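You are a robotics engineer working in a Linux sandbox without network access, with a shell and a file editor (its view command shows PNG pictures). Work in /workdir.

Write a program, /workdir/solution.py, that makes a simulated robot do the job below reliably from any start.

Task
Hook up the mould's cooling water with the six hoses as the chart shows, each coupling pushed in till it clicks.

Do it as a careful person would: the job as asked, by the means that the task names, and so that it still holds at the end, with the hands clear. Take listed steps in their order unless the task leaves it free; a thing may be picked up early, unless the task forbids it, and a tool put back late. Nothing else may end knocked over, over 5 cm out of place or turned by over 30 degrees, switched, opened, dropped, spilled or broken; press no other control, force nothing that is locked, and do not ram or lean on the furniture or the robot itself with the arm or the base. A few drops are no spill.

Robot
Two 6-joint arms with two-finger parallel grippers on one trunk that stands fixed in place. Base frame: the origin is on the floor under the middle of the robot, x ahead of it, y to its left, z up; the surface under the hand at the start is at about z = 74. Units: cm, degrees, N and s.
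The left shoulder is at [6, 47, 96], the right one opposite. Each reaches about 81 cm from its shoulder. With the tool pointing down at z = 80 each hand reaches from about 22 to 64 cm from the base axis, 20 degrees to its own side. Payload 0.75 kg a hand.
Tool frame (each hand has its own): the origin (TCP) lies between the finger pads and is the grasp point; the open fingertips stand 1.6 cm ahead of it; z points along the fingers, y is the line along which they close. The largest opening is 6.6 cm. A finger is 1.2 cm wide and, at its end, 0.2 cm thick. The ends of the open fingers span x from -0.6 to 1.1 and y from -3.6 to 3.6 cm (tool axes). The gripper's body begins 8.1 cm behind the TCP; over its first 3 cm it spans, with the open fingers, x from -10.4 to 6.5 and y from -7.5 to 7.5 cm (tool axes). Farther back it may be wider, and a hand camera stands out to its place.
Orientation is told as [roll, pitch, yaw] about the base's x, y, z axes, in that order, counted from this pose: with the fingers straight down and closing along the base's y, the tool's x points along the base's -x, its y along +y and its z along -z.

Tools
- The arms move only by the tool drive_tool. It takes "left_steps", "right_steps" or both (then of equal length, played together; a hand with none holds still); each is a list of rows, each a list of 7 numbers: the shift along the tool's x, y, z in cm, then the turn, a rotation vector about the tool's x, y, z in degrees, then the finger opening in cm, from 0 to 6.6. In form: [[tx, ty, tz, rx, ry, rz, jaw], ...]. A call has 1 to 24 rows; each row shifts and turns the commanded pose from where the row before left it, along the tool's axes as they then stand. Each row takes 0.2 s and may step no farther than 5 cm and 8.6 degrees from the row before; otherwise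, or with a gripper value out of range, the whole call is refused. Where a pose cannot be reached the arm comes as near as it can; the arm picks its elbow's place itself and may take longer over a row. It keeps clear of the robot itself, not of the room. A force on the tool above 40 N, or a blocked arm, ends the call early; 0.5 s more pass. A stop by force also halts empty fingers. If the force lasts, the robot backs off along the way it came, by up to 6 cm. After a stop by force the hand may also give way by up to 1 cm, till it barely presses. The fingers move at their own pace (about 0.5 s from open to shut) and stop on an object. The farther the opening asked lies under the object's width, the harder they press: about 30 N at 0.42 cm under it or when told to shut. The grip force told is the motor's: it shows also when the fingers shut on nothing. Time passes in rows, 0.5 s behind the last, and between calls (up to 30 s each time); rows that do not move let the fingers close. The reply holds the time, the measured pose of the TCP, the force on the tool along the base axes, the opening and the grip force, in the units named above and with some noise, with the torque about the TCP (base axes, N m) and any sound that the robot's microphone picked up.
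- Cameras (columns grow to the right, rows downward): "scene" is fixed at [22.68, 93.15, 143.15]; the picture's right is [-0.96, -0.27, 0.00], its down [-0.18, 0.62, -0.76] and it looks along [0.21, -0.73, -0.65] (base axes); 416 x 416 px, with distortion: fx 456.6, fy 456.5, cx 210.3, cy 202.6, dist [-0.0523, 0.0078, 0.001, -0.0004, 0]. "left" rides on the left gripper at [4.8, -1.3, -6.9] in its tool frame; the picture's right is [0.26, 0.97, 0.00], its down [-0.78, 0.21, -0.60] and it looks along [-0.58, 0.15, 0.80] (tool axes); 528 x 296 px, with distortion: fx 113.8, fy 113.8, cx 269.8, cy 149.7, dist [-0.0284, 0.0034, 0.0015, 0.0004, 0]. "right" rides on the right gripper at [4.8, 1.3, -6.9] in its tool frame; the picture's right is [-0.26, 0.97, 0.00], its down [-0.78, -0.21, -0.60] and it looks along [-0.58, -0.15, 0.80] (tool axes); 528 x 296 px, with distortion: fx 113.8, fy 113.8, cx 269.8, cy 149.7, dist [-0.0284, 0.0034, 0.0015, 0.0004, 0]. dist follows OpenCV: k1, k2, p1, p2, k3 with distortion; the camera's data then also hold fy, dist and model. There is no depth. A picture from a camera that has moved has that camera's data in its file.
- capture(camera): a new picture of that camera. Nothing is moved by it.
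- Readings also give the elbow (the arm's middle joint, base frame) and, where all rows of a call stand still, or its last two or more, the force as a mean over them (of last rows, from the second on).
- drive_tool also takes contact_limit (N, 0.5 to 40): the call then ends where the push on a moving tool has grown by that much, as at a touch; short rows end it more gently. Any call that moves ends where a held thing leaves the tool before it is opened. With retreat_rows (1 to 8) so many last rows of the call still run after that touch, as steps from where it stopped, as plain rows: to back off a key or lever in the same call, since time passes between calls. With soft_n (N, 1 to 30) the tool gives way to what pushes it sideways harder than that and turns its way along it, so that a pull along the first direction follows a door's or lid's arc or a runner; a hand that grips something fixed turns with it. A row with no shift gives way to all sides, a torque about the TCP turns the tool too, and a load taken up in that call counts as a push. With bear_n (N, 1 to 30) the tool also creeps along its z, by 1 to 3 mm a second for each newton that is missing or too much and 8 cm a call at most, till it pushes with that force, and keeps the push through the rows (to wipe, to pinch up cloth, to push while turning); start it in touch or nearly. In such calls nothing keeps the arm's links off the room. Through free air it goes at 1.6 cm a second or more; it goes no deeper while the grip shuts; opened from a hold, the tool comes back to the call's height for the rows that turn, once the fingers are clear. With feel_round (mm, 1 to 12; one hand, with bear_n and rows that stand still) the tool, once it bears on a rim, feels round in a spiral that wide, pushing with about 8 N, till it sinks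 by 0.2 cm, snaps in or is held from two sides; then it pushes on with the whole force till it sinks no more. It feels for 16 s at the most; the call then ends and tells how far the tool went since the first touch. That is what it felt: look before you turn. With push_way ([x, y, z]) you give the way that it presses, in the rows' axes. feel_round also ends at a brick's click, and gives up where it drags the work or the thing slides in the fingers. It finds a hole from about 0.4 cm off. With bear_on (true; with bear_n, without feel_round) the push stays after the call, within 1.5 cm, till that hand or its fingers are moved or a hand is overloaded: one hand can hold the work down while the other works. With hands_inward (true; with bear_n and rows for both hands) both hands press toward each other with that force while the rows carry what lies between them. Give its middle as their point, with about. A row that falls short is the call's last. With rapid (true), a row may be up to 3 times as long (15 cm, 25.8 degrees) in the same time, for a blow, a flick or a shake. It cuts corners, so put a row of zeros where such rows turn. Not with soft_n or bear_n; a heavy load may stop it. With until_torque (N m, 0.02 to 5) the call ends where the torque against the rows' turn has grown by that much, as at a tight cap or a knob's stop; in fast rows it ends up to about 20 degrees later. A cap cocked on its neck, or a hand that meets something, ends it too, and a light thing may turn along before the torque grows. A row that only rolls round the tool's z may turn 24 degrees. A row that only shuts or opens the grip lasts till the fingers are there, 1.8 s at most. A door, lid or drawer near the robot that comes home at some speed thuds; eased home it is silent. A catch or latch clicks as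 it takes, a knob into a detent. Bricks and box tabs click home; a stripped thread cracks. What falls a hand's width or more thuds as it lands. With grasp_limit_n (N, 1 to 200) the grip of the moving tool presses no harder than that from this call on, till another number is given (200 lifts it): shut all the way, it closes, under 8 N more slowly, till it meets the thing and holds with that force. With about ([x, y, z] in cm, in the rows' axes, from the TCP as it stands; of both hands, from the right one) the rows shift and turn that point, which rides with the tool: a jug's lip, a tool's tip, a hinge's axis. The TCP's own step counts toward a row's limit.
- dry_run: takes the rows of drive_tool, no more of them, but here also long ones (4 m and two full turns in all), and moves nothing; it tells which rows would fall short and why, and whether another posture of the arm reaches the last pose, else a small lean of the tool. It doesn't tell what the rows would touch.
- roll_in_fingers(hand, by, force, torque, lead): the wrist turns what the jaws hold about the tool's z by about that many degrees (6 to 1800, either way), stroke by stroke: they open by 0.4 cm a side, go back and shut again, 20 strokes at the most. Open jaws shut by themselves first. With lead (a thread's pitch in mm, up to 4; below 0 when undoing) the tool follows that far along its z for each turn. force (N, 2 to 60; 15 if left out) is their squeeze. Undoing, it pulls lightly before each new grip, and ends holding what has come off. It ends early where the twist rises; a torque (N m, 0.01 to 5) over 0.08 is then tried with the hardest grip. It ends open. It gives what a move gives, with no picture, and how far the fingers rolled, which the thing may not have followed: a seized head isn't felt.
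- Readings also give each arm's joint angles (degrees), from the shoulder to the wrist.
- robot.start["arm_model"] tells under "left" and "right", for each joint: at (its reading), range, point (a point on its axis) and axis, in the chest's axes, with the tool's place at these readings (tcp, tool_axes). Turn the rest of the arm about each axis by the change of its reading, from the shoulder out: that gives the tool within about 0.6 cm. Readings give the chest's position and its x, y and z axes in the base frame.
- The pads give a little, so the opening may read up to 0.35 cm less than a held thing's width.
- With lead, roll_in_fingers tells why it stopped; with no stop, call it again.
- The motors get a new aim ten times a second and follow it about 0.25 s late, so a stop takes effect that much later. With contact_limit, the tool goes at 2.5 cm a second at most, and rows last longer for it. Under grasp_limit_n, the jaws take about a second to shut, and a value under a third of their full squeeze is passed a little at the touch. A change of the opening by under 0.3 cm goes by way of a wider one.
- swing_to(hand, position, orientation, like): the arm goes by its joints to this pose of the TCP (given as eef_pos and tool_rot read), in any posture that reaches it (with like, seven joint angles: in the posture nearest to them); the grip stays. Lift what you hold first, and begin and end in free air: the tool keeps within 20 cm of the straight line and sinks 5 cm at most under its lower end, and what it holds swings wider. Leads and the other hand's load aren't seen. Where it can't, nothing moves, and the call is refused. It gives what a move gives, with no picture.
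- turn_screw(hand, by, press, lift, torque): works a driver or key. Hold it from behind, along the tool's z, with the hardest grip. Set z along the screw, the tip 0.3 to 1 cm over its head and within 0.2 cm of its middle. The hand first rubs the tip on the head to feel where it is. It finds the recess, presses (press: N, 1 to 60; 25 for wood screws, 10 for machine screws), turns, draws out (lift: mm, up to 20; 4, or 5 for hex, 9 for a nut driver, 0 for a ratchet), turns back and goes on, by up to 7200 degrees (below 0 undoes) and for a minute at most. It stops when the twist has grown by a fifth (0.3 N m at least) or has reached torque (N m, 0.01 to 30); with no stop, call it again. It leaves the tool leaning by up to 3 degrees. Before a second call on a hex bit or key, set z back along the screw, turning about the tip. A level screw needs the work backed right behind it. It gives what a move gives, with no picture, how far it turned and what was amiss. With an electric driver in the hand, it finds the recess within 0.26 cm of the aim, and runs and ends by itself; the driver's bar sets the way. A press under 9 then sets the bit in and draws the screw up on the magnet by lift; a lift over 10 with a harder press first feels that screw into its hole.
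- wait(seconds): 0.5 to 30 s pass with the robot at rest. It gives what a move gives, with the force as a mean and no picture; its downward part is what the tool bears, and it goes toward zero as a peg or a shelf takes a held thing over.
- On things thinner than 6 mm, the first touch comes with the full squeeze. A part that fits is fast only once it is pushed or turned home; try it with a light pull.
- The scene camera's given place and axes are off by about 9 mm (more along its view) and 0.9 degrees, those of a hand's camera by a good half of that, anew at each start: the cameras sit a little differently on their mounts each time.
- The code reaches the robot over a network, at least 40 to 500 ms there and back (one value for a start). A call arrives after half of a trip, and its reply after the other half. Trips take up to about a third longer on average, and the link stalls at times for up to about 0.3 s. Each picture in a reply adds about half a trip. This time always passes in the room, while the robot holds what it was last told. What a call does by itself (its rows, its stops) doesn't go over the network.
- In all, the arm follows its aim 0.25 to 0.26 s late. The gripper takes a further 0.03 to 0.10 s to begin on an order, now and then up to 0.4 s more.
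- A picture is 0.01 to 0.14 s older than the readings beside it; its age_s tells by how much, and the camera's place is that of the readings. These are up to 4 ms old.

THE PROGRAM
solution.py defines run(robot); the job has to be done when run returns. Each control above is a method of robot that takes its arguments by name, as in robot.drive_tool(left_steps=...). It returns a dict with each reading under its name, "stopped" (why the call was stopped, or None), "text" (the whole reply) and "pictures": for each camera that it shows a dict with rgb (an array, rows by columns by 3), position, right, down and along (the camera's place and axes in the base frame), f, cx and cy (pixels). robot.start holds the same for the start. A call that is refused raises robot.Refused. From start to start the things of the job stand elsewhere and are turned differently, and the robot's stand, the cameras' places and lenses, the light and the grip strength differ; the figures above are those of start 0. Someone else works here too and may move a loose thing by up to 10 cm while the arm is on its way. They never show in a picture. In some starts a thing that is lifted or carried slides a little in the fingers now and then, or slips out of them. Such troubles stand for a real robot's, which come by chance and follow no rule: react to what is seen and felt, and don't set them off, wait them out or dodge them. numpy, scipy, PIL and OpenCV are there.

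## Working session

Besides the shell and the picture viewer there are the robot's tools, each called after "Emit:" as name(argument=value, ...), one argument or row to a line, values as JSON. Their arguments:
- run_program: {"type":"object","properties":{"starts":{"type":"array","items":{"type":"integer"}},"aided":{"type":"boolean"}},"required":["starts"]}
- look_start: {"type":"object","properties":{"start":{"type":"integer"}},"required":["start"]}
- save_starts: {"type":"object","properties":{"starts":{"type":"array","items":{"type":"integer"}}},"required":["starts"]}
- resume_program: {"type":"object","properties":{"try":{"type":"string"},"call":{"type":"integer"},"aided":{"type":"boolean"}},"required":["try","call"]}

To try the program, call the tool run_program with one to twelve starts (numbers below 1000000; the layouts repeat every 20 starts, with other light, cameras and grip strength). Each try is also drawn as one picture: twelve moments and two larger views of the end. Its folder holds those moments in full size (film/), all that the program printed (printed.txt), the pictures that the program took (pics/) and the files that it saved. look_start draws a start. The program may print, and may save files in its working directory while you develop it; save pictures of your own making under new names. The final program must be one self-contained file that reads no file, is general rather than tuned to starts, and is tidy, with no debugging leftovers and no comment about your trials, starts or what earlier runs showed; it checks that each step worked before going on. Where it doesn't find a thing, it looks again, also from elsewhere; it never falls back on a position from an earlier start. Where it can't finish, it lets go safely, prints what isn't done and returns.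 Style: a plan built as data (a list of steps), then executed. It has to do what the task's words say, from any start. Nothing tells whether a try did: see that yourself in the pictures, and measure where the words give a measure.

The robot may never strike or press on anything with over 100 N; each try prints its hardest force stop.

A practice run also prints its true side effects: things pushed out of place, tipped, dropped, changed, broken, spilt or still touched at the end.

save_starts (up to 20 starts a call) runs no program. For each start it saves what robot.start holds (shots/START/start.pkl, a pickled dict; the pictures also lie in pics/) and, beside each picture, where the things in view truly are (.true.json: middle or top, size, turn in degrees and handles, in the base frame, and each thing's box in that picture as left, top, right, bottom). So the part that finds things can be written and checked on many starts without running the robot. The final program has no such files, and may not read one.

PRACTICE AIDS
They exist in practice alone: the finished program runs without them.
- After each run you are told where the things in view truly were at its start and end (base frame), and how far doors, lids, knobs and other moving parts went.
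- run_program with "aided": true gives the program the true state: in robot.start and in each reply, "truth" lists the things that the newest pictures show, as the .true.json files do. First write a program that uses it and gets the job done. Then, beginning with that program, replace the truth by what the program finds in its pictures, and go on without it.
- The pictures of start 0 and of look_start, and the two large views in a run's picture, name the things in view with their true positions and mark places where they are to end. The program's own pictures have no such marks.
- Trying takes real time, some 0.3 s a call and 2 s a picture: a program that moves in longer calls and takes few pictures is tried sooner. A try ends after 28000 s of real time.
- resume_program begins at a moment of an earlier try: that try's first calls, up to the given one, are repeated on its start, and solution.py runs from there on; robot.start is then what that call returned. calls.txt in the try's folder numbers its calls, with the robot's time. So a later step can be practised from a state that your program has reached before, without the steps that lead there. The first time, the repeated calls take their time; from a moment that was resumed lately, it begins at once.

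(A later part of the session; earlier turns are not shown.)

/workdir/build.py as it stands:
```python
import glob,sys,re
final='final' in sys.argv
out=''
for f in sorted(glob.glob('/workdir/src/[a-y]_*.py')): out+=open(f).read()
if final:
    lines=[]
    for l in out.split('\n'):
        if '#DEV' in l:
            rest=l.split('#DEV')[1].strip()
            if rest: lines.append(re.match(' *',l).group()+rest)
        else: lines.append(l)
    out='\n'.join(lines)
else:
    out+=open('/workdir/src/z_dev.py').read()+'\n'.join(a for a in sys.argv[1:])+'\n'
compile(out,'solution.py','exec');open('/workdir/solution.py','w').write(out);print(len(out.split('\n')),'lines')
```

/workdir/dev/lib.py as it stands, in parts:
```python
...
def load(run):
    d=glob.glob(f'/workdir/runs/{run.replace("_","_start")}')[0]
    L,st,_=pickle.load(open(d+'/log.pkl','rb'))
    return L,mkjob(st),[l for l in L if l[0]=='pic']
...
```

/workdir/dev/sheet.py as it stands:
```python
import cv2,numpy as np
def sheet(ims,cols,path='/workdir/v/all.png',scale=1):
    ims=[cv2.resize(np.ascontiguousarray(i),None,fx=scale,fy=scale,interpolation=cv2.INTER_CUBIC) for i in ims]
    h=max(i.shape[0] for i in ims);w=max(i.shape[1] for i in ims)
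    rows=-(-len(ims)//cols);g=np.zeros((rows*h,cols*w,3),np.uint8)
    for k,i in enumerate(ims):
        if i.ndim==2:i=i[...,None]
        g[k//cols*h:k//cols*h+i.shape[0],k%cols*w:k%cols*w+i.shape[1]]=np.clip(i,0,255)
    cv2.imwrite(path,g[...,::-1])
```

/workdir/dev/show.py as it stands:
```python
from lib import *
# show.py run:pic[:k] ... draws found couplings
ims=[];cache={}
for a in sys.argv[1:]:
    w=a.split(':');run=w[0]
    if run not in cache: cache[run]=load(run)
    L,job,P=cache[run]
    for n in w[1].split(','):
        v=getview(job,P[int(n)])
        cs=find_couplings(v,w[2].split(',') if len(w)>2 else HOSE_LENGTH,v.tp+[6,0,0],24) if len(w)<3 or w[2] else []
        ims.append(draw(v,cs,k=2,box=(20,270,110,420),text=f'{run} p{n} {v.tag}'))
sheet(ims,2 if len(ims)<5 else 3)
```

View /workdir/v/all.png

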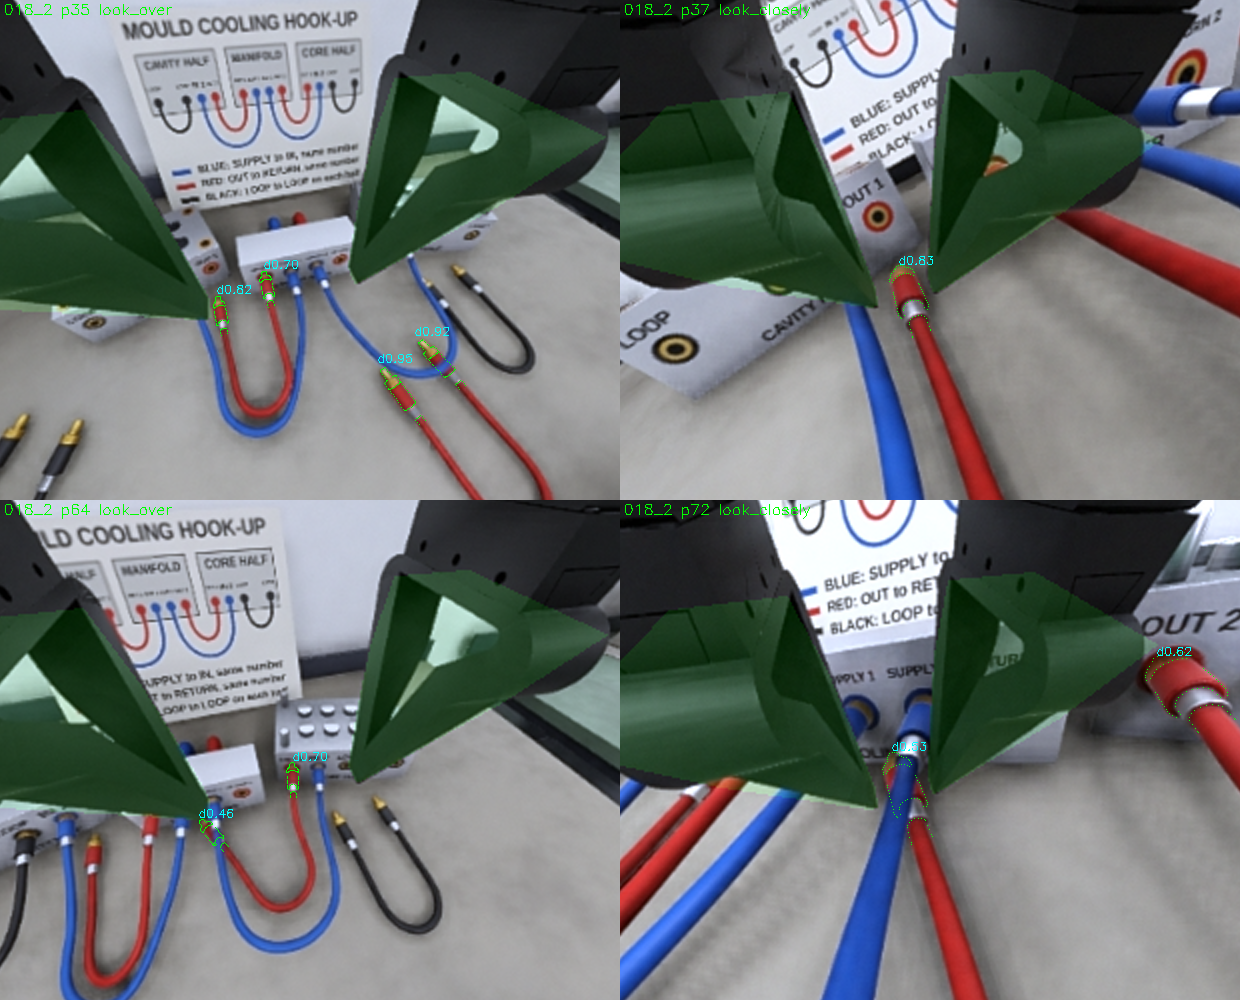

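```bash
cd /workdir/dev && awk '$1>=250 && $1<=300 || $1>=404 && $1<=512' ../runs/018_start2/notes.txt | grep -E "hover|near|down|width|EXTRA|===" | cut -c1-190; python3 show.py 018_5:10,15,17,22,27,64:blue,red
```

```text
250 c163 p35 === plug 3 d(55.65 -0.98 74.63 y7 r-3 f0.82)
254 c165 p36 hover d(55.84 -1.10 74.77 y7 r-2 f0.94) TRUE u(55.60 -0.80 74.90 y6 r0 f1.00)
257 c167 p37 near d(55.79 -1.11 74.84 y7 r-2 f0.83) TRUE u(55.60 -0.80 74.90 y6 r0 f1.00)
260 c169 p37 down [0.07 0.09 0.17] [-9.1 -9.2  4.7]
261 c170 p37 width 0.00 [-2.9 -2.2  2.7] 20.00
267 c174 p38 === plug 3 d(55.61 0.69 74.74 y12 r7 f0.50)
271 c176 p39 hover d(55.52 0.47 74.78 y15 r-2 f0.87) TRUE u(55.30 0.80 74.90 y13 r0 f1.00)
273 c178 p40 near d(55.16 0.37 75.06 y15 r-3 f0.82) TRUE u(55.30 0.80 74.90 y13 r0 f1.00)
278 c181 p40 down [0.11 0.02 0.37] [-7.9 -9.5  5.7]
279 c182 p40 width 0.00 [5.  5.7 0.9] 22.70
285 c186 p41 === plug 3 d(55.86 -1.47 74.74 y4 r-3 f0.80)
289 c188 p42 hover d(56.03 -1.62 74.92 y4 r-3 f0.95) TRUE u(56.00 -1.30 74.90 y3 r0 f1.00)
291 c190 p43 near d(56.04 -1.60 74.92 y4 r-2 f0.84) TRUE u(56.00 -1.30 74.90 y3 r0 f1.00)
294 c192 p43 down [0.09 0.06 0.14] [-8.7 -7.9  3.6]
296 c193 p43 width 0.00 [ 1.3 -0.6  0.8] 22.20
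404 c265 p59 === plug 8 d(39.03 -29.22 76.65 y15 r-14 f0.70)
408 c267 p60 hover d(40.17 -29.09 75.51 y15 r-8 f0.81) TRUE u(40.50 -28.70 74.90 y15 r0 f1.00)
410 c269 p61 near d(40.79 -28.98 74.88 y15 r-2 f1.00) TRUE u(40.50 -28.70 74.90 y15 r0 f1.00)
415 c272 p61 down [-0.04  0.1   0.02] [-9.2 -2.1  3.9]
416 c273 p61 width 1.67 [-4.2  0.7 -0.5] 28.70
445 c294 p64 === plug 7 d(54.86 -15.77 74.36 y33 r-7 f0.46)
449 c296 p65 hover d(55.01 -16.18 75.08 y31 r-6 f0.59) TRUE u(55.20 -15.80 74.90 y28 r0 f1.00)
451 c298 p66 near None
456 c301 p67 === plug 7 d(55.08 -15.68 74.47 y32 r2 f0.44)
460 c303 p68 hover None
467 c308 p70 === plug 7 d(56.57 -15.58 73.70 y42 r47 f0.66)
471 c310 p71 hover d(55.81 -16.00 74.24 y27 r3 f0.64) TRUE u(55.20 -15.80 74.90 y28 r0 f1.00)
474 c312 p72 near d(55.13 -16.25 75.15 y29 r-3 f0.53) TRUE u(55.20 -15.80 74.90 y28 r0 f1.00)
478 c314 p72 down [ 0.2  -0.02  0.15] [-4.9 -3.3  3.3]
479 c315 p72 width 1.13 [ 0.2 -0.1  0.5] 29.20
482 c316 p72 EXTRA stopped in row 8 (right hand): the force on the tool passed its limit at 40 N (the readings are from after the stop); the commanded pose is now the measured one ['stopped 
483 c317 p72 EXTRA stopped in row 4 (right hand): the force on the tool passed its limit at 42 N (the readings are from after the stop); the commanded pose is now the measured one ['stopped 
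490 c322 p73 === plug 7 d(55.13 -14.34 74.70 y34 r-7 f0.63)
495 c324 p74 hover d(55.60 -14.18 74.66 y34 r-2 f0.55) TRUE u(55.30 -14.20 74.90 y34 r0 f1.00)
497 c326 p75 near d(55.05 -14.94 75.44 y36 r-6 f0.57) TRUE u(55.30 -14.20 74.90 y34 r0 f1.00)
501 c328 p75 down [ 0.12 -0.17 -0.11] [-8.5 -3.   2.8]
502 c329 p75 width 0.61 [-6.2 -3.1  1. ] 29.00
506 c330 p75 EXTRA None ['heard: pop']
```

View /workdir/v/all.png

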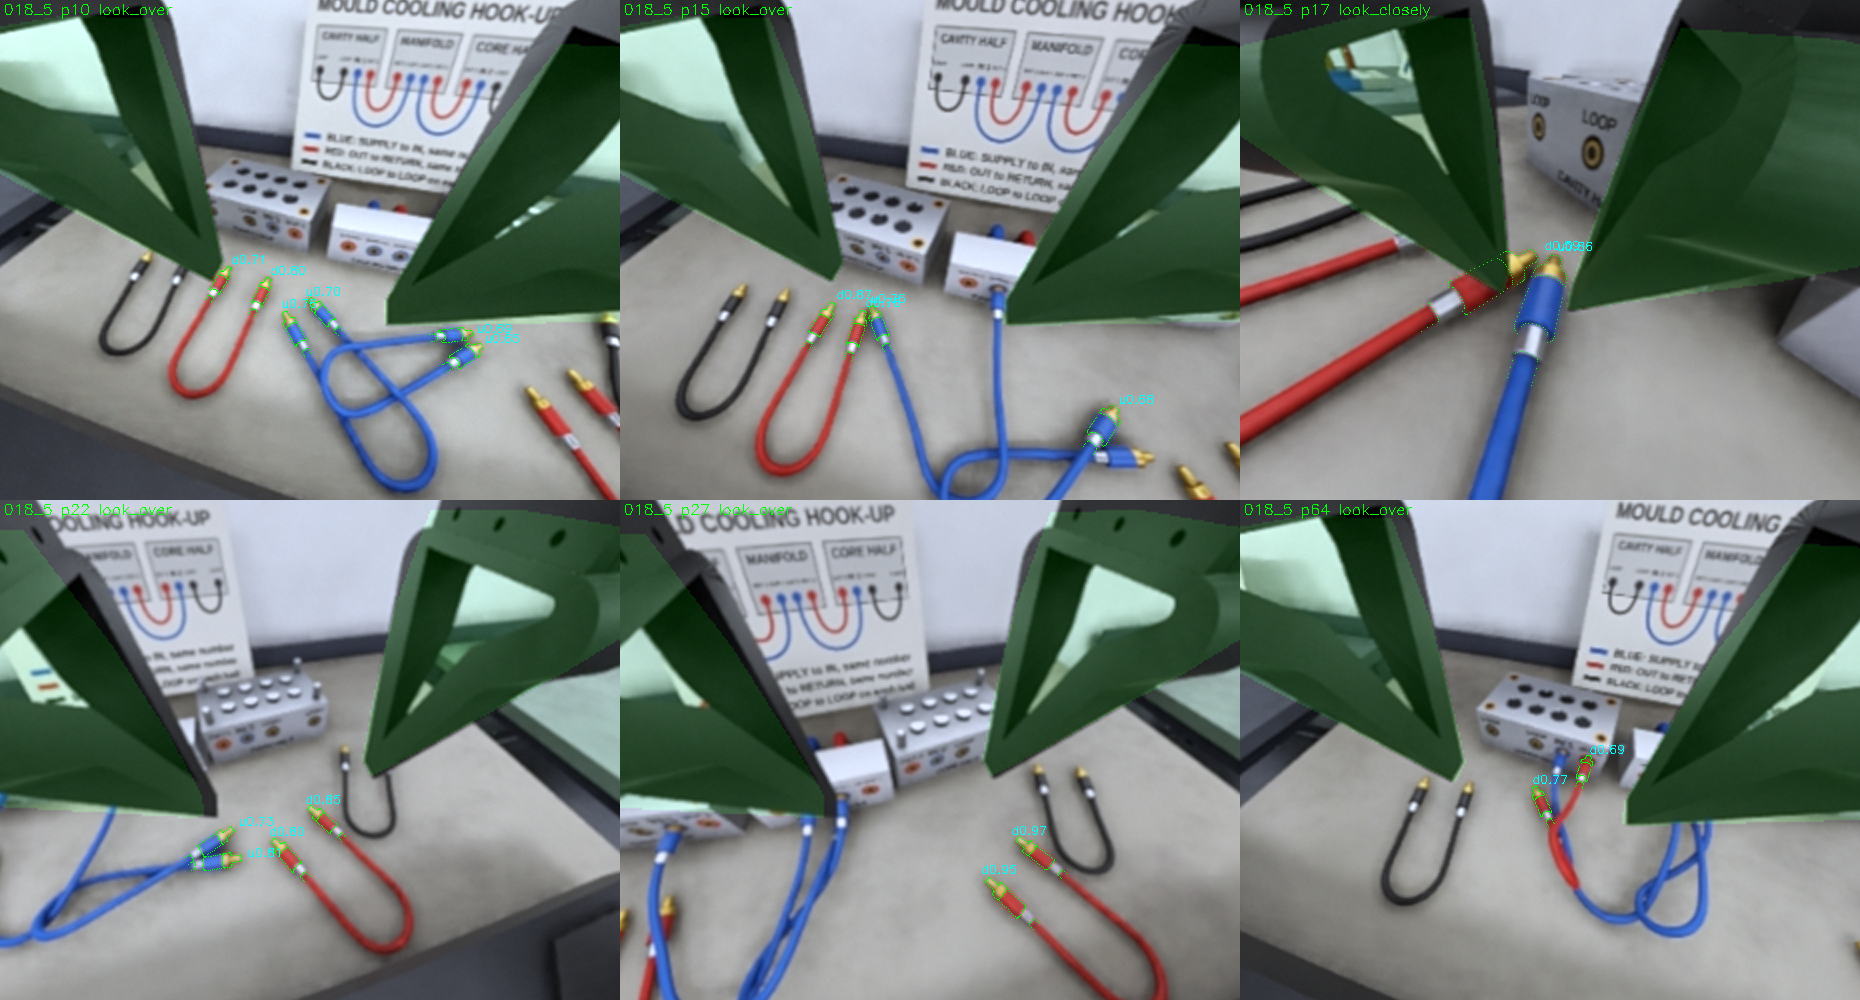

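```bash
cd /workdir/dev && python3 land.py red blue $(ls ../runs | grep ^018 | sed s/start//); ls /workdir/shots | tr '\n' ' '; ls /workdir/shots/1/pics; python3 - <<'E'
import cv2,numpy as np,glob,json
from sheet import sheet
ims=[]
for s in range(20):
    f=glob.glob(f'/workdir/shots/{s}/pics/*scene.png')[0];im=cv2.imread(f)[...,::-1];c=json.load(open(f.replace('.png','.json')))
    R=np.array([c['right'],c['down'],c['along']]);X,Y=np.mgrid[72:12:-1/3,68:-62:-1/3]
    P=(np.stack([X,Y,0*X+74.6],-1)-c['position'])@R.T;u=P[...,:2]/P[...,2:];r=(u**2).sum(-1,keepdims=True);u=u*(1+c['dist'][0]*r)*c['f']+[c['cx'],c['cy']]
    o=cv2.remap(im,u.astype(np.float32),None,cv2.INTER_CUBIC).copy();cv2.putText(o,str(s),(3,16),0,.6,(0,255,0),2);ims.append(o)
sheet(ims,4)
E
```

```text
018_1 blue 6>9 [-3.8 10.7 0.0] y20 r1 face4.2 | 2>5 [-6.4 13.4 0.2] y29 r-5 nb8.3 face8.9
018_1 red 3>4 [-3.9 9.2 0.0] y13 r-2 nb4.1 face6.3 | 8>7 [-4.3 9.6 -0.1] y14 r-2 nb4.7 face5.5
018_11 blue 9>6 [-8.2 14.7 0.4] y35 r-10 face10.2
018_11 red 3>4 [-2.5 7.0 0.4] y4 r-7 face8.8 | 8>7 [-4.5 10.4 -0.0] y20 r-2 nb4.2 face6.6
018_12 blue 5>2 [-14.3 6.4 0.5] y-21 r-6 face11.7 | 6>9 [-14.8 12.2 0.2] y64 r-2 face14.7
018_12 red 3>4 [-3.3 8.7 0.4] y9 r-7 nb3.3 face5.8 | 8>7 [-3.3 8.4 0.3] y7 r-7 nb5.3 face3.2
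018_14 blue 2>5 [-4.9 11.9 0.2] y23 r-3 face7.0
018_14 red 3>4 [-2.8 8.8 0.2] y10 r-4 nb4.2 face4.7 | 8>7 [-3.0 9.9 0.3] y15 r-3 face4.4
018_16 blue 5>2 [-4.8 11.9 0.1] y24 r0 face4.1 | 6>9 [-4.0 10.6 0.2] y16 r-4 face7.7
018_16 red 3>4 [-15.3 -0.3 1.3] y-149 r-15 nb11.5 face16.1 | 7>8 [-2.2 7.5 0.3] y4 r-4 nb3.1 face5.7
018_2 blue 6>9 [-5.5 11.7 0.2] y25 r-3 face8.0 | 5>2 [-5.9 12.8 0.1] y27 r-2 face9.2
018_2 red 4>3 [-2.3 7.9 -0.1] y7 r-2 nb2.4 face6.1 | 8>7 [-8.8 12.1 0.2] y44 r-6 nb-1.2 face3.3
018_5 blue 5>2 [-8.1 15.4 0.3] y39 r-3 face8.8 | 6>9 [-3.9 2.6 5.3] y98 r10 face5.1
018_5 red 3>4 [-7.7 -5.1 -0.3] y-42 r-4 nb19.4 face6.5 | 7>8 [-3.3 9.2 -0.0] y12 r-7 face5.7
018_7 blue 2>5 [-6.1 13.8 0.3] y31 r-3 face11.3 | 9>6 [-5.6 13.0 -0.3] y28 r-1 nb5.7 face9.3
018_7 red 3>4 [-2.8 8.2 0.3] y7 r-7 nb3.3 face8.0 | 8>7 [-2.3 8.0 -0.0] y5 r-5 nb2.4 face6.0
0 1 10 11 12 13 14 15 16 17 18 19 2 3 4 5 6 7 8 9 000_left.json
000_left.png
000_left.true.json
000_right.json
000_right.png
000_right.true.json
000_scene.json
000_scene.png
000_scene.true.json
```

View /workdir/v/all.png

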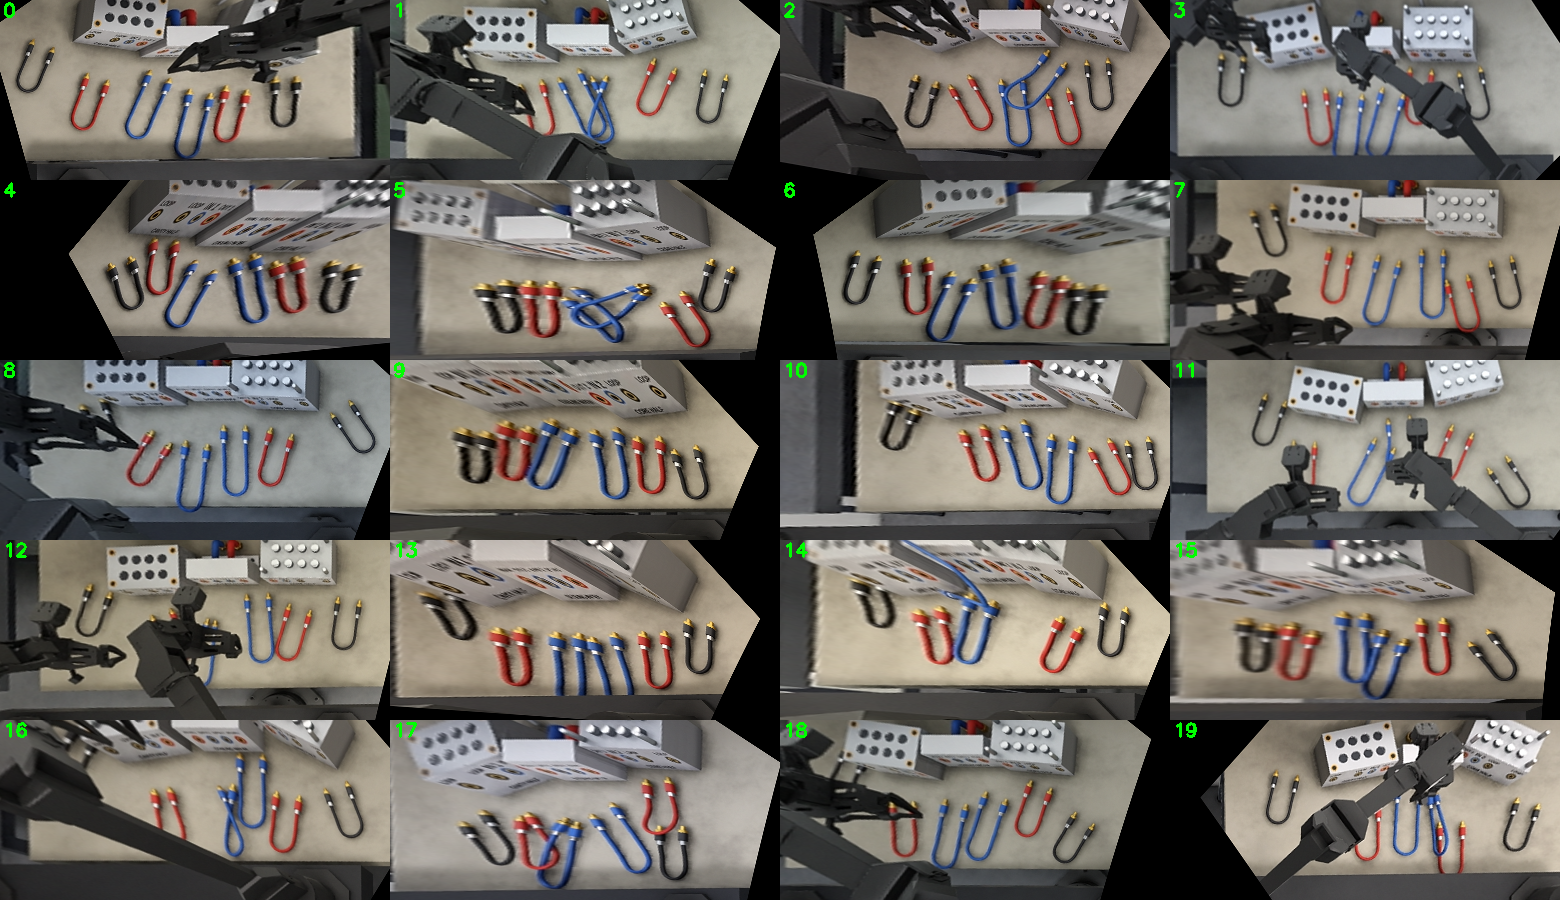

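```bash
cd /workdir/dev && sed -i 's/sheet(ims,2 if len(ims)<5 else 3)/sheet(ims,2 if len(ims)<5 else 3,scale=.75)/' show.py && python3 show.py 018_11:10,28,38:blue 018_12:10,25,35:blue 018_14:10,12,22:blue
```

```text
(no output)
```

View /workdir/v/all.png

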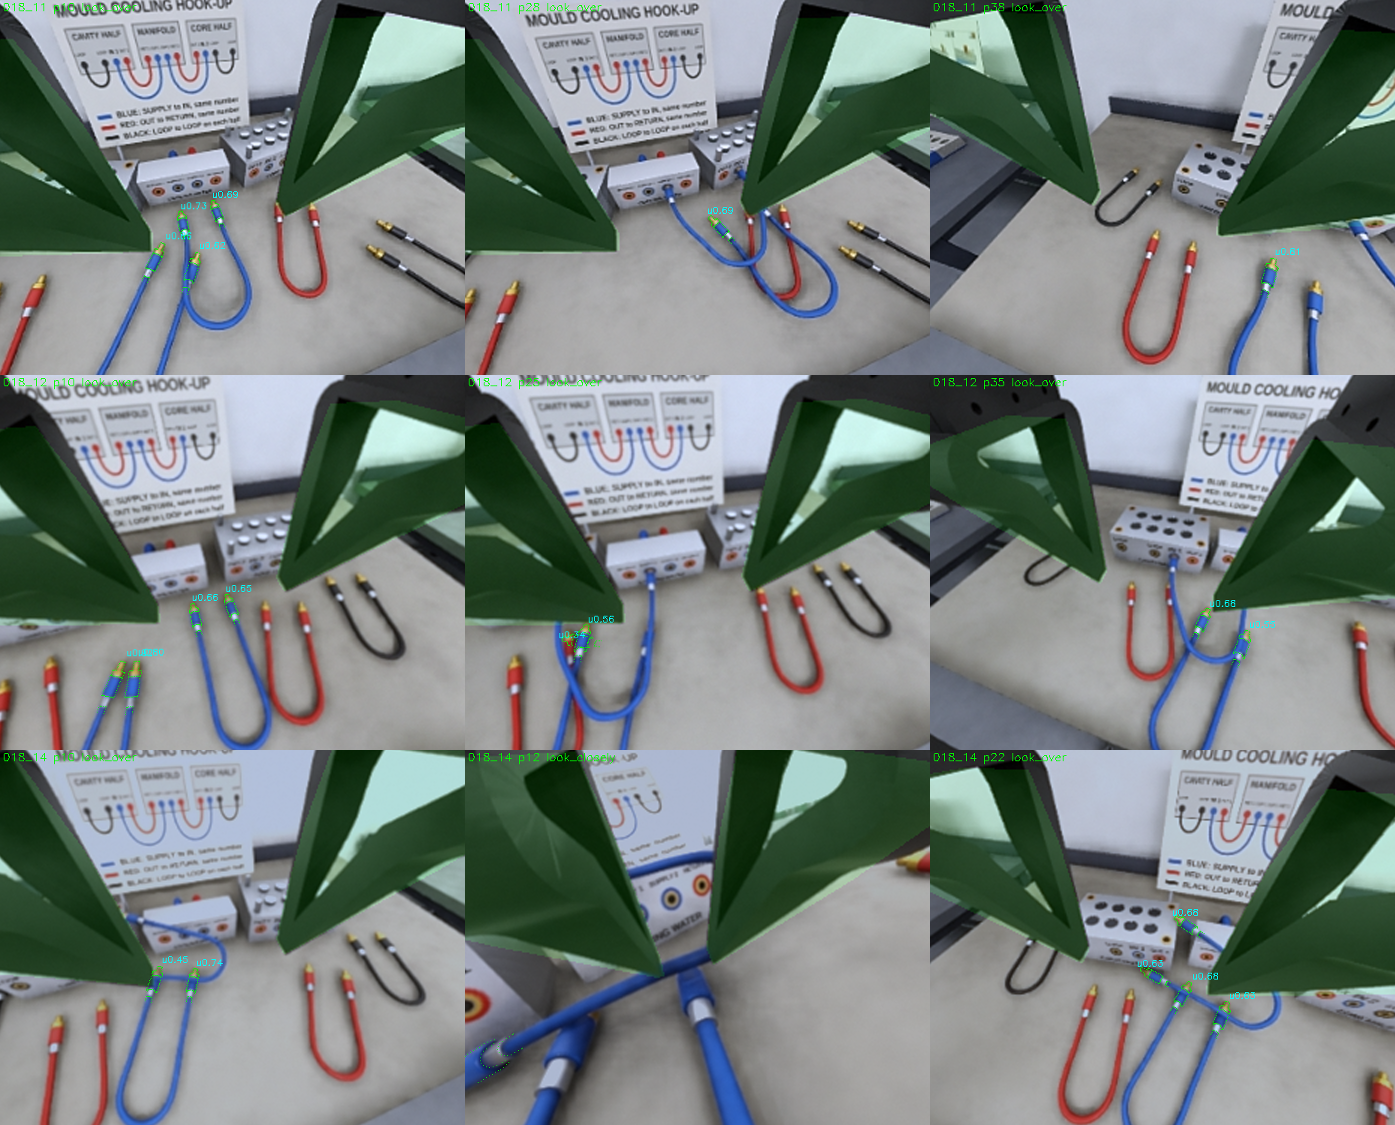

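```bash
cd /workdir && python3 build.py STEPS=0
```

```text
1376 lines
```

Emit:
run_program(
  starts=[4,6,8,9,10,13,15,17,19],
  aided=true,
)

```text
start 4: the program ran to its end; ended at 52 s after 23 calls; force stops 0; side effects: none; picture: runs/019_start4/film.png
truly, at the start (base frame, cm): black hose middle [35.5, 23.4, 74.6]; hose coupling middle [42.7, 29.8, 74.9], turned -70.0 degrees; hose coupling middle [45.1, 23.0, 74.9], turned -70.0 degrees; red hose middle [41.5, 13.2, 74.6]; hose coupling middle [51.5, 15.8, 74.9], turned -96.0 degrees; hose coupling middle [50.8, 8.6, 74.9], turned -95.0 degrees; blue hose middle [31.9, 5.3, 74.6]; hose coupling middle [44.2, 3.0, 74.9], turned -117.0 degrees; hose coupling middle [40.9, -3.4, 74.9], turned -117.0 degrees; blue hose middle [34.0, -18.3, 74.6]; hose coupling middle [44.8, -12.0, 74.9], turned -77.0 degrees; hose coupling middle [46.5, -19.0, 74.9], turned -76.0 degrees; red hose middle [35.5, -32.1, 74.6]; hose coupling middle [43.9, -26.3, 74.9], turned -76.0 degrees; hose coupling middle [45.7, -33.2, 74.9], turned -76.0 degrees; black hose middle [34.9, -47.1, 74.6]
truly, at the end (base frame, cm): black hose middle [35.5, 23.4, 74.6]; hose coupling middle [42.7, 29.8, 74.9], turned -70.0 degrees; hose coupling middle [45.1, 23.0, 74.9], turned -70.0 degrees; red hose middle [41.5, 13.2, 74.6]; hose coupling middle [51.5, 15.8, 74.9], turned -96.0 degrees; hose coupling middle [50.8, 8.6, 74.9], turned -95.0 degrees; blue hose middle [31.9, 5.3, 74.6]; hose coupling middle [44.2, 3.0, 74.9], turned -117.0 degrees; hose coupling middle [40.9, -3.4, 74.9], turned -117.0 degrees; blue hose middle [34.0, -18.3, 74.6]; hose coupling middle [44.8, -12.0, 74.9], turned -77.0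 degrees; hose coupling middle [46.5, -19.0, 74.9], turned -76.0 degrees; red hose middle [35.5, -32.1, 74.6]; hose coupling middle [43.9, -26.3, 74.9], turned -76.0 degrees; hose coupling middle [45.7, -33.2, 74.9], turned -76.0 degrees; black hose middle [34.9, -47.1, 74.6]
Not connected: cavity outer LOOP, cavity inner LOOP, IN 1, OUT 1, RETURN 1, SUPPLY 1, SUPPLY 2, RETURN 2, OUT 2, IN 2, core inner LOOP, core outer LOOP

start 6: the program ran to its end; ended at 46 s after 23 calls; force stops 0; side effects: none; picture: runs/019_start6/film.png
truly, at the start (base frame, cm): black hose middle [35.9, 41.2, 74.6]; hose coupling middle [45.4, 42.6, 74.9], turned -104.0 degrees; hose coupling middle [43.7, 35.6, 74.9], turned -104.0 degrees; red hose middle [33.4, 21.2, 74.6]; hose coupling middle [42.6, 25.7, 74.9], turned -85.0 degrees; hose coupling middle [43.3, 18.5, 74.9], turned -85.0 degrees; blue hose middle [26.3, 12.0, 74.6]; hose coupling middle [38.8, 11.6, 74.9], turned -109.0 degrees; hose coupling middle [36.4, 4.8, 74.9], turned -109.0 degrees; blue hose middle [30.5, -7.5, 74.6]; hose coupling middle [41.2, -1.0, 74.9], turned -76.0 degrees; hose coupling middle [43.0, -8.0, 74.9], turned -75.0 degrees; red hose middle [28.7, -20.0, 74.6]; hose coupling middle [38.9, -18.3, 74.9], turned -101.0 degrees; hose coupling middle [37.5, -25.4, 74.9], turned -101.0 degrees; black hose middle [26.0, -33.8, 74.6]
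truly, at the end (base frame, cm): black hose middle [35.9, 41.2, 74.6]; hose coupling middle [45.4, 42.6, 74.9], turned -104.0 degrees; hose coupling middle [43.7, 35.6, 74.9], turned -104.0 degrees; red hose middle [33.4, 21.2, 74.6]; hose coupling middle [42.6, 25.7, 74.9], turned -85.0 degrees; hose coupling middle [43.3, 18.5, 74.9], turned -85.0 degrees; blue hose middle [26.3, 12.0, 74.6]; hose coupling middle [38.8, 11.6, 74.9], turned -109.0 degrees; hose coupling middle [36.4, 4.8, 74.9], turned -109.0 degrees; blue hose middle [30.5, -7.5, 74.6]; hose coupling middle [41.2, -1.0, 74.9], turned -76.0 degrees; hose coupling middle [43.0, -8.0, 74.9], turned -75.0 degrees; red hose middle [28.7, -20.0, 74.6]; hose coupling middle [38.9, -18.3, 74.9], turned -101.0 degrees; hose coupling middle [37.5, -25.4, 74.9], turned -101.0 degrees; black hose middle [26.0, -33.8, 74.6]
Not connected: cavity outer LOOP, cavity inner LOOP, IN 1, OUT 1, RETURN 1, SUPPLY 1, SUPPLY 2, RETURN 2, OUT 2, IN 2, core inner LOOP, core outer LOOP

start 8: the program ran to its end; ended at 46 s after 23 calls; force stops 0; side effects: none; picture: runs/019_start8/film.png
truly, at the start (base frame, cm): black hose middle [46.5, 33.5, 74.6]; hose coupling middle [53.6, 39.8, 74.9], turned -71.0 degrees; hose coupling middle [56.0, 33.0, 74.9], turned -71.0 degrees; red hose middle [35.4, 21.4, 74.6]; hose coupling middle [45.4, 18.9, 74.9], turned -124.0 degrees; hose coupling middle [41.3, 12.9, 74.9], turned -124.0 degrees; blue hose middle [29.3, 5.2, 74.6]; hose coupling middle [41.7, 6.8, 74.9], turned -99.0 degrees; hose coupling middle [40.5, -0.3, 74.9], turned -99.0 degrees; blue hose middle [34.7, -9.4, 74.6]; hose coupling middle [46.7, -6.0, 74.9], turned -91.0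 degrees; hose coupling middle [46.6, -13.2, 74.9], turned -91.0 degrees; red hose middle [35.7, -21.5, 74.6]; hose coupling middle [46.0, -20.9, 74.9], turned -107.0 degrees; hose coupling middle [43.9, -27.8, 74.9], turned -107.0 degrees; black hose middle [45.8, -50.8, 74.6]
truly, at the end (base frame, cm): black hose middle [46.5, 33.5, 74.6]; hose coupling middle [53.6, 39.8, 74.9], turned -71.0 degrees; hose coupling middle [56.0, 33.0, 74.9], turned -71.0 degrees; red hose middle [35.4, 21.4, 74.6]; hose coupling middle [45.4, 18.9, 74.9], turned -124.0 degrees; hose coupling middle [41.3, 12.9, 74.9], turned -124.0 degrees; blue hose middle [29.3, 5.2, 74.6]; hose coupling middle [41.7, 6.8, 74.9], turned -99.0 degrees; hose coupling middle [40.5, -0.3, 74.9], turned -99.0 degrees; blue hose middle [34.7, -9.4, 74.6]; hose coupling middle [46.7, -6.0, 74.9], turned -91.0 degrees; hose coupling middle [46.6, -13.2, 74.9], turned -91.0 degrees; red hose middle [35.7, -21.5, 74.6]; hose coupling middle [46.0, -20.9, 74.9], turned -107.0 degrees; hose coupling middle [43.9, -27.8, 74.9], turned -107.0 degrees; black hose middle [45.8, -50.8, 74.6]
Not connected: cavity outer LOOP, cavity inner LOOP, IN 1, OUT 1, RETURN 1, SUPPLY 1, SUPPLY 2, RETURN 2, OUT 2, IN 2, core inner LOOP, core outer LOOP

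start 9: the program ran to its end; ended at 48 s after 23 calls; force stops 0; side effects: none; picture: runs/019_start9/film.png
truly, at the start (base frame, cm): black hose middle [36.8, 38.9, 74.6]; hose coupling middle [46.1, 41.2, 74.9], turned -98.0 degrees; hose coupling middle [45.1, 34.0, 74.9], turned -98.0 degrees; red hose middle [38.4, 26.6, 74.6]; hose coupling middle [48.6, 27.8, 74.9], turned -104.0 degrees; hose coupling middle [46.9, 20.8, 74.9], turned -104.0 degrees; blue hose middle [37.3, 15.6, 74.6]; hose coupling middle [49.6, 13.6, 74.9], turned -116.0 degrees; hose coupling middle [46.4, 7.1, 74.9], turned -116.0 degrees; blue hose middle [34.3, -6.0, 74.6]; hose coupling middle [45.9, -1.2, 74.9], turned -84.0 degrees; hose coupling middle [46.6, -8.4, 74.9], turned -84.0 degrees; red hose middle [34.0, -18.5, 74.6]; hose coupling middle [43.7, -14.8, 74.9], turned -90.0 degrees; hose coupling middle [43.7, -22.0, 74.9], turned -90.0 degrees; black hose middle [31.4, -32.7, 74.6]
truly, at the end (base frame, cm): black hose middle [36.8, 38.9, 74.6]; hose coupling middle [46.1, 41.2, 74.9], turned -98.0 degrees; hose coupling middle [45.1, 34.0, 74.9], turned -98.0 degrees; red hose middle [38.4, 26.6, 74.6]; hose coupling middle [48.6, 27.8, 74.9], turned -104.0 degrees; hose coupling middle [46.9, 20.8, 74.9], turned -104.0 degrees; blue hose middle [37.3, 15.6, 74.6]; hose coupling middle [49.6, 13.6, 74.9], turned -116.0 degrees; hose coupling middle [46.4, 7.1, 74.9], turned -116.0 degrees; blue hose middle [34.3, -6.0, 74.6]; hose coupling middle [45.9, -1.2, 74.9], turned -84.0 degrees; hose coupling middle [46.6, -8.4, 74.9], turned -84.0 degrees; red hose middle [34.0, -18.5, 74.6]; hose coupling middle [43.7, -14.8, 74.9],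 turned -90.0 degrees; hose coupling middle [43.7, -22.0, 74.9], turned -90.0 degrees; black hose middle [31.4, -32.7, 74.6]
Not connected: cavity outer LOOP, cavity inner LOOP, IN 1, OUT 1, RETURN 1, SUPPLY 1, SUPPLY 2, RETURN 2, OUT 2, IN 2, core inner LOOP, core outer LOOP

start 10: the program ran to its end; ended at 48 s after 23 calls; force stops 0; side effects: none; picture: runs/019_start10/film.png
truly, at the start (base frame, cm): black hose middle [49.2, 34.7, 74.6]; hose coupling middle [58.7, 33.6, 74.9], turned -119.0 degrees; hose coupling middle [55.2, 27.3, 74.9], turned -119.0 degrees; red hose middle [38.9, 3.4, 74.6]; hose coupling middle [47.3, 9.4, 74.9], turned -76.0 degrees; hose coupling middle [49.1, 2.4, 74.9], turned -75.0 degrees; blue hose middle [38.0, -11.0, 74.6]; hose coupling middle [48.6, -4.5, 74.9], turned -75.0 degrees; hose coupling middle [50.4, -11.5, 74.9], turned -75.0 degrees; blue hose middle [33.1, -22.5, 74.6]; hose coupling middle [45.3, -20.1, 74.9], turned -96.0 degrees; hose coupling middle [44.6, -27.3, 74.9], turned -96.0 degrees; red hose middle [33.6, -41.6, 74.6]; hose coupling middle [40.8, -34.3, 74.9], turned -65.0 degrees; hose coupling middle [43.8, -40.8, 74.9], turned -65.0 degrees; black hose middle [34.6, -51.3, 74.6]
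truly, at the end (base frame, cm): black hose middle [49.2, 34.7, 74.6]; hose coupling middle [58.7, 33.6, 74.9], turned -119.0 degrees; hose coupling middle [55.2, 27.3, 74.9], turned -119.0 degrees; red hose middle [38.9, 3.4, 74.6]; hose coupling middle [47.3, 9.4, 74.9], turned -76.0 degrees; hose coupling middle [49.1, 2.4, 74.9], turned -75.0 degrees; blue hose middle [38.0, -11.0, 74.6]; hose coupling middle [48.6, -4.5, 74.9], turned -75.0 degrees; hose coupling middle [50.4, -11.5, 74.9], turned -75.0 degrees; blue hose middle [33.1, -22.5, 74.6]; hose coupling middle [45.3, -20.1, 74.9], turned -96.0 degrees; hose coupling middle [44.6, -27.3, 74.9], turned -96.0 degrees; red hose middle [33.6, -41.6, 74.6]; hose coupling middle [40.8, -34.3, 74.9], turned -65.0 degrees; hose coupling middle [43.8, -40.8, 74.9], turned -65.0 degrees; black hose middle [34.6, -51.3, 74.6]
Not connected: cavity outer LOOP, cavity inner LOOP, IN 1, OUT 1, RETURN 1, SUPPLY 1, SUPPLY 2, RETURN 2, OUT 2, IN 2, core inner LOOP, core outer LOOP

start 13: the program ran to its end; ended at 45 s after 23 calls; force stops 0; side effects: none; picture: runs/019_start13/film.png
truly, at the start (base frame, cm): black hose middle [45.1, 42.0, 74.6]; hose coupling middle [51.9, 48.7, 74.9], turned -68.0 degrees; hose coupling middle [54.7, 42.0, 74.9], turned -68.0 degrees; red hose middle [30.4, 23.6, 74.6]; hose coupling middle [40.1, 27.3, 74.9], turned -90.0 degrees; hose coupling middle [40.1, 20.1, 74.9], turned -89.0 degrees; blue hose middle [26.4, 5.9, 74.6]; hose coupling middle [38.5, 8.9, 74.9], turned -93.0 degrees; hose coupling middle [38.2, 1.7, 74.9], turned -93.0 degrees; blue hose middle [25.9, -9.0, 74.6]; hose coupling middle [36.9, -3.2, 74.9], turned -79.0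 degrees; hose coupling middle [38.3, -10.2, 74.9], turned -79.0 degrees; red hose middle [29.0, -22.8, 74.6]; hose coupling middle [38.6, -19.1, 74.9], turned -89.0 degrees; hose coupling middle [38.8, -26.1, 74.9], turned -88.0 degrees; black hose middle [33.3, -36.2, 74.6]
truly, at the end (base frame, cm): black hose middle [45.1, 42.0, 74.6]; hose coupling middle [51.9, 48.7, 74.9], turned -68.0 degrees; hose coupling middle [54.7, 42.0, 74.9], turned -68.0 degrees; red hose middle [30.4, 23.6, 74.6]; hose coupling middle [40.1, 27.3, 74.9], turned -90.0 degrees; hose coupling middle [40.1, 20.1, 74.9], turned -89.0 degrees; blue hose middle [26.4, 5.9, 74.6]; hose coupling middle [38.5, 8.9, 74.9], turned -93.0 degrees; hose coupling middle [38.2, 1.7, 74.9], turned -93.0 degrees; blue hose middle [25.9, -9.0, 74.6]; hose coupling middle [36.9, -3.2, 74.9], turned -79.0 degrees; hose coupling middle [38.3, -10.2, 74.9], turned -79.0 degrees; red hose middle [29.0, -22.8, 74.6]; hose coupling middle [38.6, -19.1, 74.9], turned -89.0 degrees; hose coupling middle [38.8, -26.1, 74.9], turned -88.0 degrees; black hose middle [33.3, -36.2, 74.6]
Not connected: cavity outer LOOP, cavity inner LOOP, IN 1, OUT 1, RETURN 1, SUPPLY 1, SUPPLY 2, RETURN 2, OUT 2, IN 2, core inner LOOP, core outer LOOP

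start 15: the program ran to its end; ended at 48 s after 23 calls; force stops 0; side effects: none; picture: runs/019_start15/film.png
truly, at the start (base frame, cm): black hose middle [32.2, 37.6, 74.6]; hose coupling middle [41.6, 38.9, 74.9], turned -104.0 degrees; hose coupling middle [39.9, 31.9, 74.9], turned -104.0 degrees; red hose middle [30.1, 25.0, 74.6]; hose coupling middle [40.4, 24.8, 74.9], turned -112.0 degrees; hose coupling middle [37.8, 18.1, 74.9], turned -112.0 degrees; blue hose middle [31.6, 5.3, 74.6]; hose coupling middle [43.8, 7.8, 74.9], turned -95.0 degrees; hose coupling middle [43.2, 0.7, 74.9], turned -95.0 degrees; blue hose middle [25.8, -2.7, 74.6]; hose coupling middle [38.2, -4.3, 74.9], turned -114.0 degrees; hose coupling middle [35.3, -10.8, 74.9], turned -114.0 degrees; red hose middle [32.1, -21.1, 74.6]; hose coupling middle [41.7, -17.2, 74.9], turned -88.0 degrees; hose coupling middle [41.9, -24.4, 74.9], turned -88.0 degrees; black hose middle [29.4, -42.3, 74.6]
truly, at the end (base frame, cm): black hose middle [32.2, 37.6, 74.6]; hose coupling middle [41.6, 38.9, 74.9], turned -104.0 degrees; hose coupling middle [39.9, 31.9, 74.9], turned -104.0 degrees; red hose middle [30.1, 25.0, 74.6]; hose coupling middle [40.4, 24.8, 74.9], turned -112.0 degrees; hose coupling middle [37.8, 18.1, 74.9], turned -112.0 degrees; blue hose middle [31.6, 5.3, 74.6]; hose coupling middle [43.8, 7.8, 74.9], turned -95.0 degrees; hose coupling middle [43.2, 0.7, 74.9], turned -95.0 degrees; blue hose middle [25.8, -2.7, 74.6]; hose coupling middle [38.2, -4.3, 74.9], turned -114.0 degrees; hose coupling middle [35.3, -10.8, 74.9], turned -114.0 degrees; red hose middle [32.1, -21.1, 74.6]; hose coupling middle [41.7, -17.2, 74.9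], turned -88.0 degrees; hose coupling middle [41.9, -24.4, 74.9], turned -88.0 degrees; black hose middle [29.4, -42.3, 74.6]
Not connected: cavity outer LOOP, cavity inner LOOP, IN 1, OUT 1, RETURN 1, SUPPLY 1, SUPPLY 2, RETURN 2, OUT 2, IN 2, core inner LOOP, core outer LOOP

start 17: the program ran to its end; ended at 48 s after 23 calls; force stops 0; side effects: none; picture: runs/019_start17/film.png
truly, at the start (base frame, cm): black hose middle [31.1, 25.7, 74.6]; hose coupling middle [37.0, 33.3, 74.9], turned -60.0 degrees; hose coupling middle [40.6, 27.0, 74.9], turned -60.0 degrees; red hose middle [30.3, 11.5, 75.1]; hose coupling middle [38.6, 16.7, 75.0], turned -78.0 degrees; hose coupling middle [39.9, 13.4, 74.9], turned -60.0 degrees; blue hose middle [26.3, 6.9, 74.8]; hose coupling middle [38.1, 4.6, 75.0], turned -117.0 degrees; hose coupling middle [36.6, 0.4, 74.9], turned -106.0 degrees; blue hose middle [30.7, -15.5, 74.6]; hose coupling middle [39.2, -6.4, 74.9], turned -60.0 degrees; hose coupling middle [42.8, -12.6, 74.9], turned -60.0 degrees; red hose middle [40.6, -26.4, 75.2]; hose coupling middle [49.8, -22.2, 74.9], turned -87.0 degrees; hose coupling middle [50.3, -29.4, 75.0], turned -85.0 degrees; black hose middle [26.1, -29.2, 74.6]
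truly, at the end (base frame, cm): black hose middle [31.1, 25.7, 74.6]; hose coupling middle [37.0, 33.3, 74.9], turned -60.0 degrees; hose coupling middle [40.6, 27.0, 74.9], turned -60.0 degrees; red hose middle [30.3, 11.5, 75.1]; hose coupling middle [38.6, 16.7, 75.0], turned -78.0 degrees; hose coupling middle [39.9, 13.4, 74.9], turned -60.0 degrees; blue hose middle [26.3, 6.9, 74.8]; hose coupling middle [38.1, 4.6, 75.0], turned -117.0 degrees; hose coupling middle [36.6, 0.4, 74.9], turned -106.0 degrees; blue hose middle [30.7, -15.5, 74.6]; hose coupling middle [39.2, -6.4, 74.9], turned -60.0 degrees; hose coupling middle [42.8, -12.6, 74.9], turned -60.0 degrees; red hose middle [40.6, -26.4, 75.2]; hose coupling middle [49.8, -22.2, 74.9], turned -87.0 degrees; hose coupling middle [50.3, -29.4, 75.0], turned -85.0 degrees; black hose middle [26.1, -29.2, 74.6]
Not connected: cavity outer LOOP, cavity inner LOOP, IN 1, OUT 1, RETURN 1, SUPPLY 1, SUPPLY 2, RETURN 2, OUT 2, IN 2, core inner LOOP, core outer LOOP

start 19: the program ran to its end; ended at 45 s after 23 calls; force stops 0; side effects: none; picture: runs/019_start19/film.png
truly, at the start (base frame, cm): black hose middle [42.8, 31.9, 74.6]; hose coupling middle [52.3, 33.3, 74.9], turned -104.0 degrees; hose coupling middle [50.6, 26.3, 74.9], turned -104.0 degrees; red hose middle [30.9, 2.5, 74.6]; hose coupling middle [40.6, 6.1, 74.9], turned -90.0 degrees; hose coupling middle [40.6, -1.1, 74.9], turned -90.0 degrees; blue hose middle [34.5, -10.6, 74.6]; hose coupling middle [46.6, -7.6, 74.9], turned -93.0 degrees; hose coupling middle [46.3, -14.8, 74.9], turned -93.0 degrees; blue hose middle [33.2, -19.7, 77.1]; hose coupling middle [44.7, -18.5, 75.0], turned 111.0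 degrees; hose coupling middle [44.9, -20.3, 75.4], turned 18.0 degrees; red hose middle [24.5, -25.5, 74.6]; hose coupling middle [34.1, -21.6, 74.9], turned -89.0 degrees; hose coupling middle [34.3, -29.1, 74.9], turned -90.0 degrees; black hose middle [32.5, -47.7, 74.6]
truly, at the end (base frame, cm): black hose middle [42.8, 31.9, 74.6]; hose coupling middle [52.3, 33.3, 74.9], turned -104.0 degrees; hose coupling middle [50.6, 26.3, 74.9], turned -104.0 degrees; red hose middle [30.9, 2.5, 74.6]; hose coupling middle [40.6, 6.1, 74.9], turned -90.0 degrees; hose coupling middle [40.6, -1.1, 74.9], turned -90.0 degrees; blue hose middle [34.5, -10.6, 74.6]; hose coupling middle [46.6, -7.6, 74.9], turned -93.0 degrees; hose coupling middle [46.3, -14.8, 74.9], turned -93.0 degrees; blue hose middle [33.2, -19.7, 77.1]; hose coupling middle [44.7, -18.5, 75.0], turned 111.0 degrees; hose coupling middle [44.9, -20.3, 75.4], turned 18.0 degrees; red hose middle [24.5, -25.5, 74.6]; hose coupling middle [34.1, -21.6, 74.9], turned -89.0 degrees; hose coupling middle [34.3, -29.1, 74.9], turned -90.0 degrees; black hose middle [32.5, -47.7, 74.6]
Not connected: cavity outer LOOP, cavity inner LOOP, IN 1, OUT 1, RETURN 1, SUPPLY 1, SUPPLY 2, RETURN 2, OUT 2, IN 2, core inner LOOP, core outer LOOP
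```

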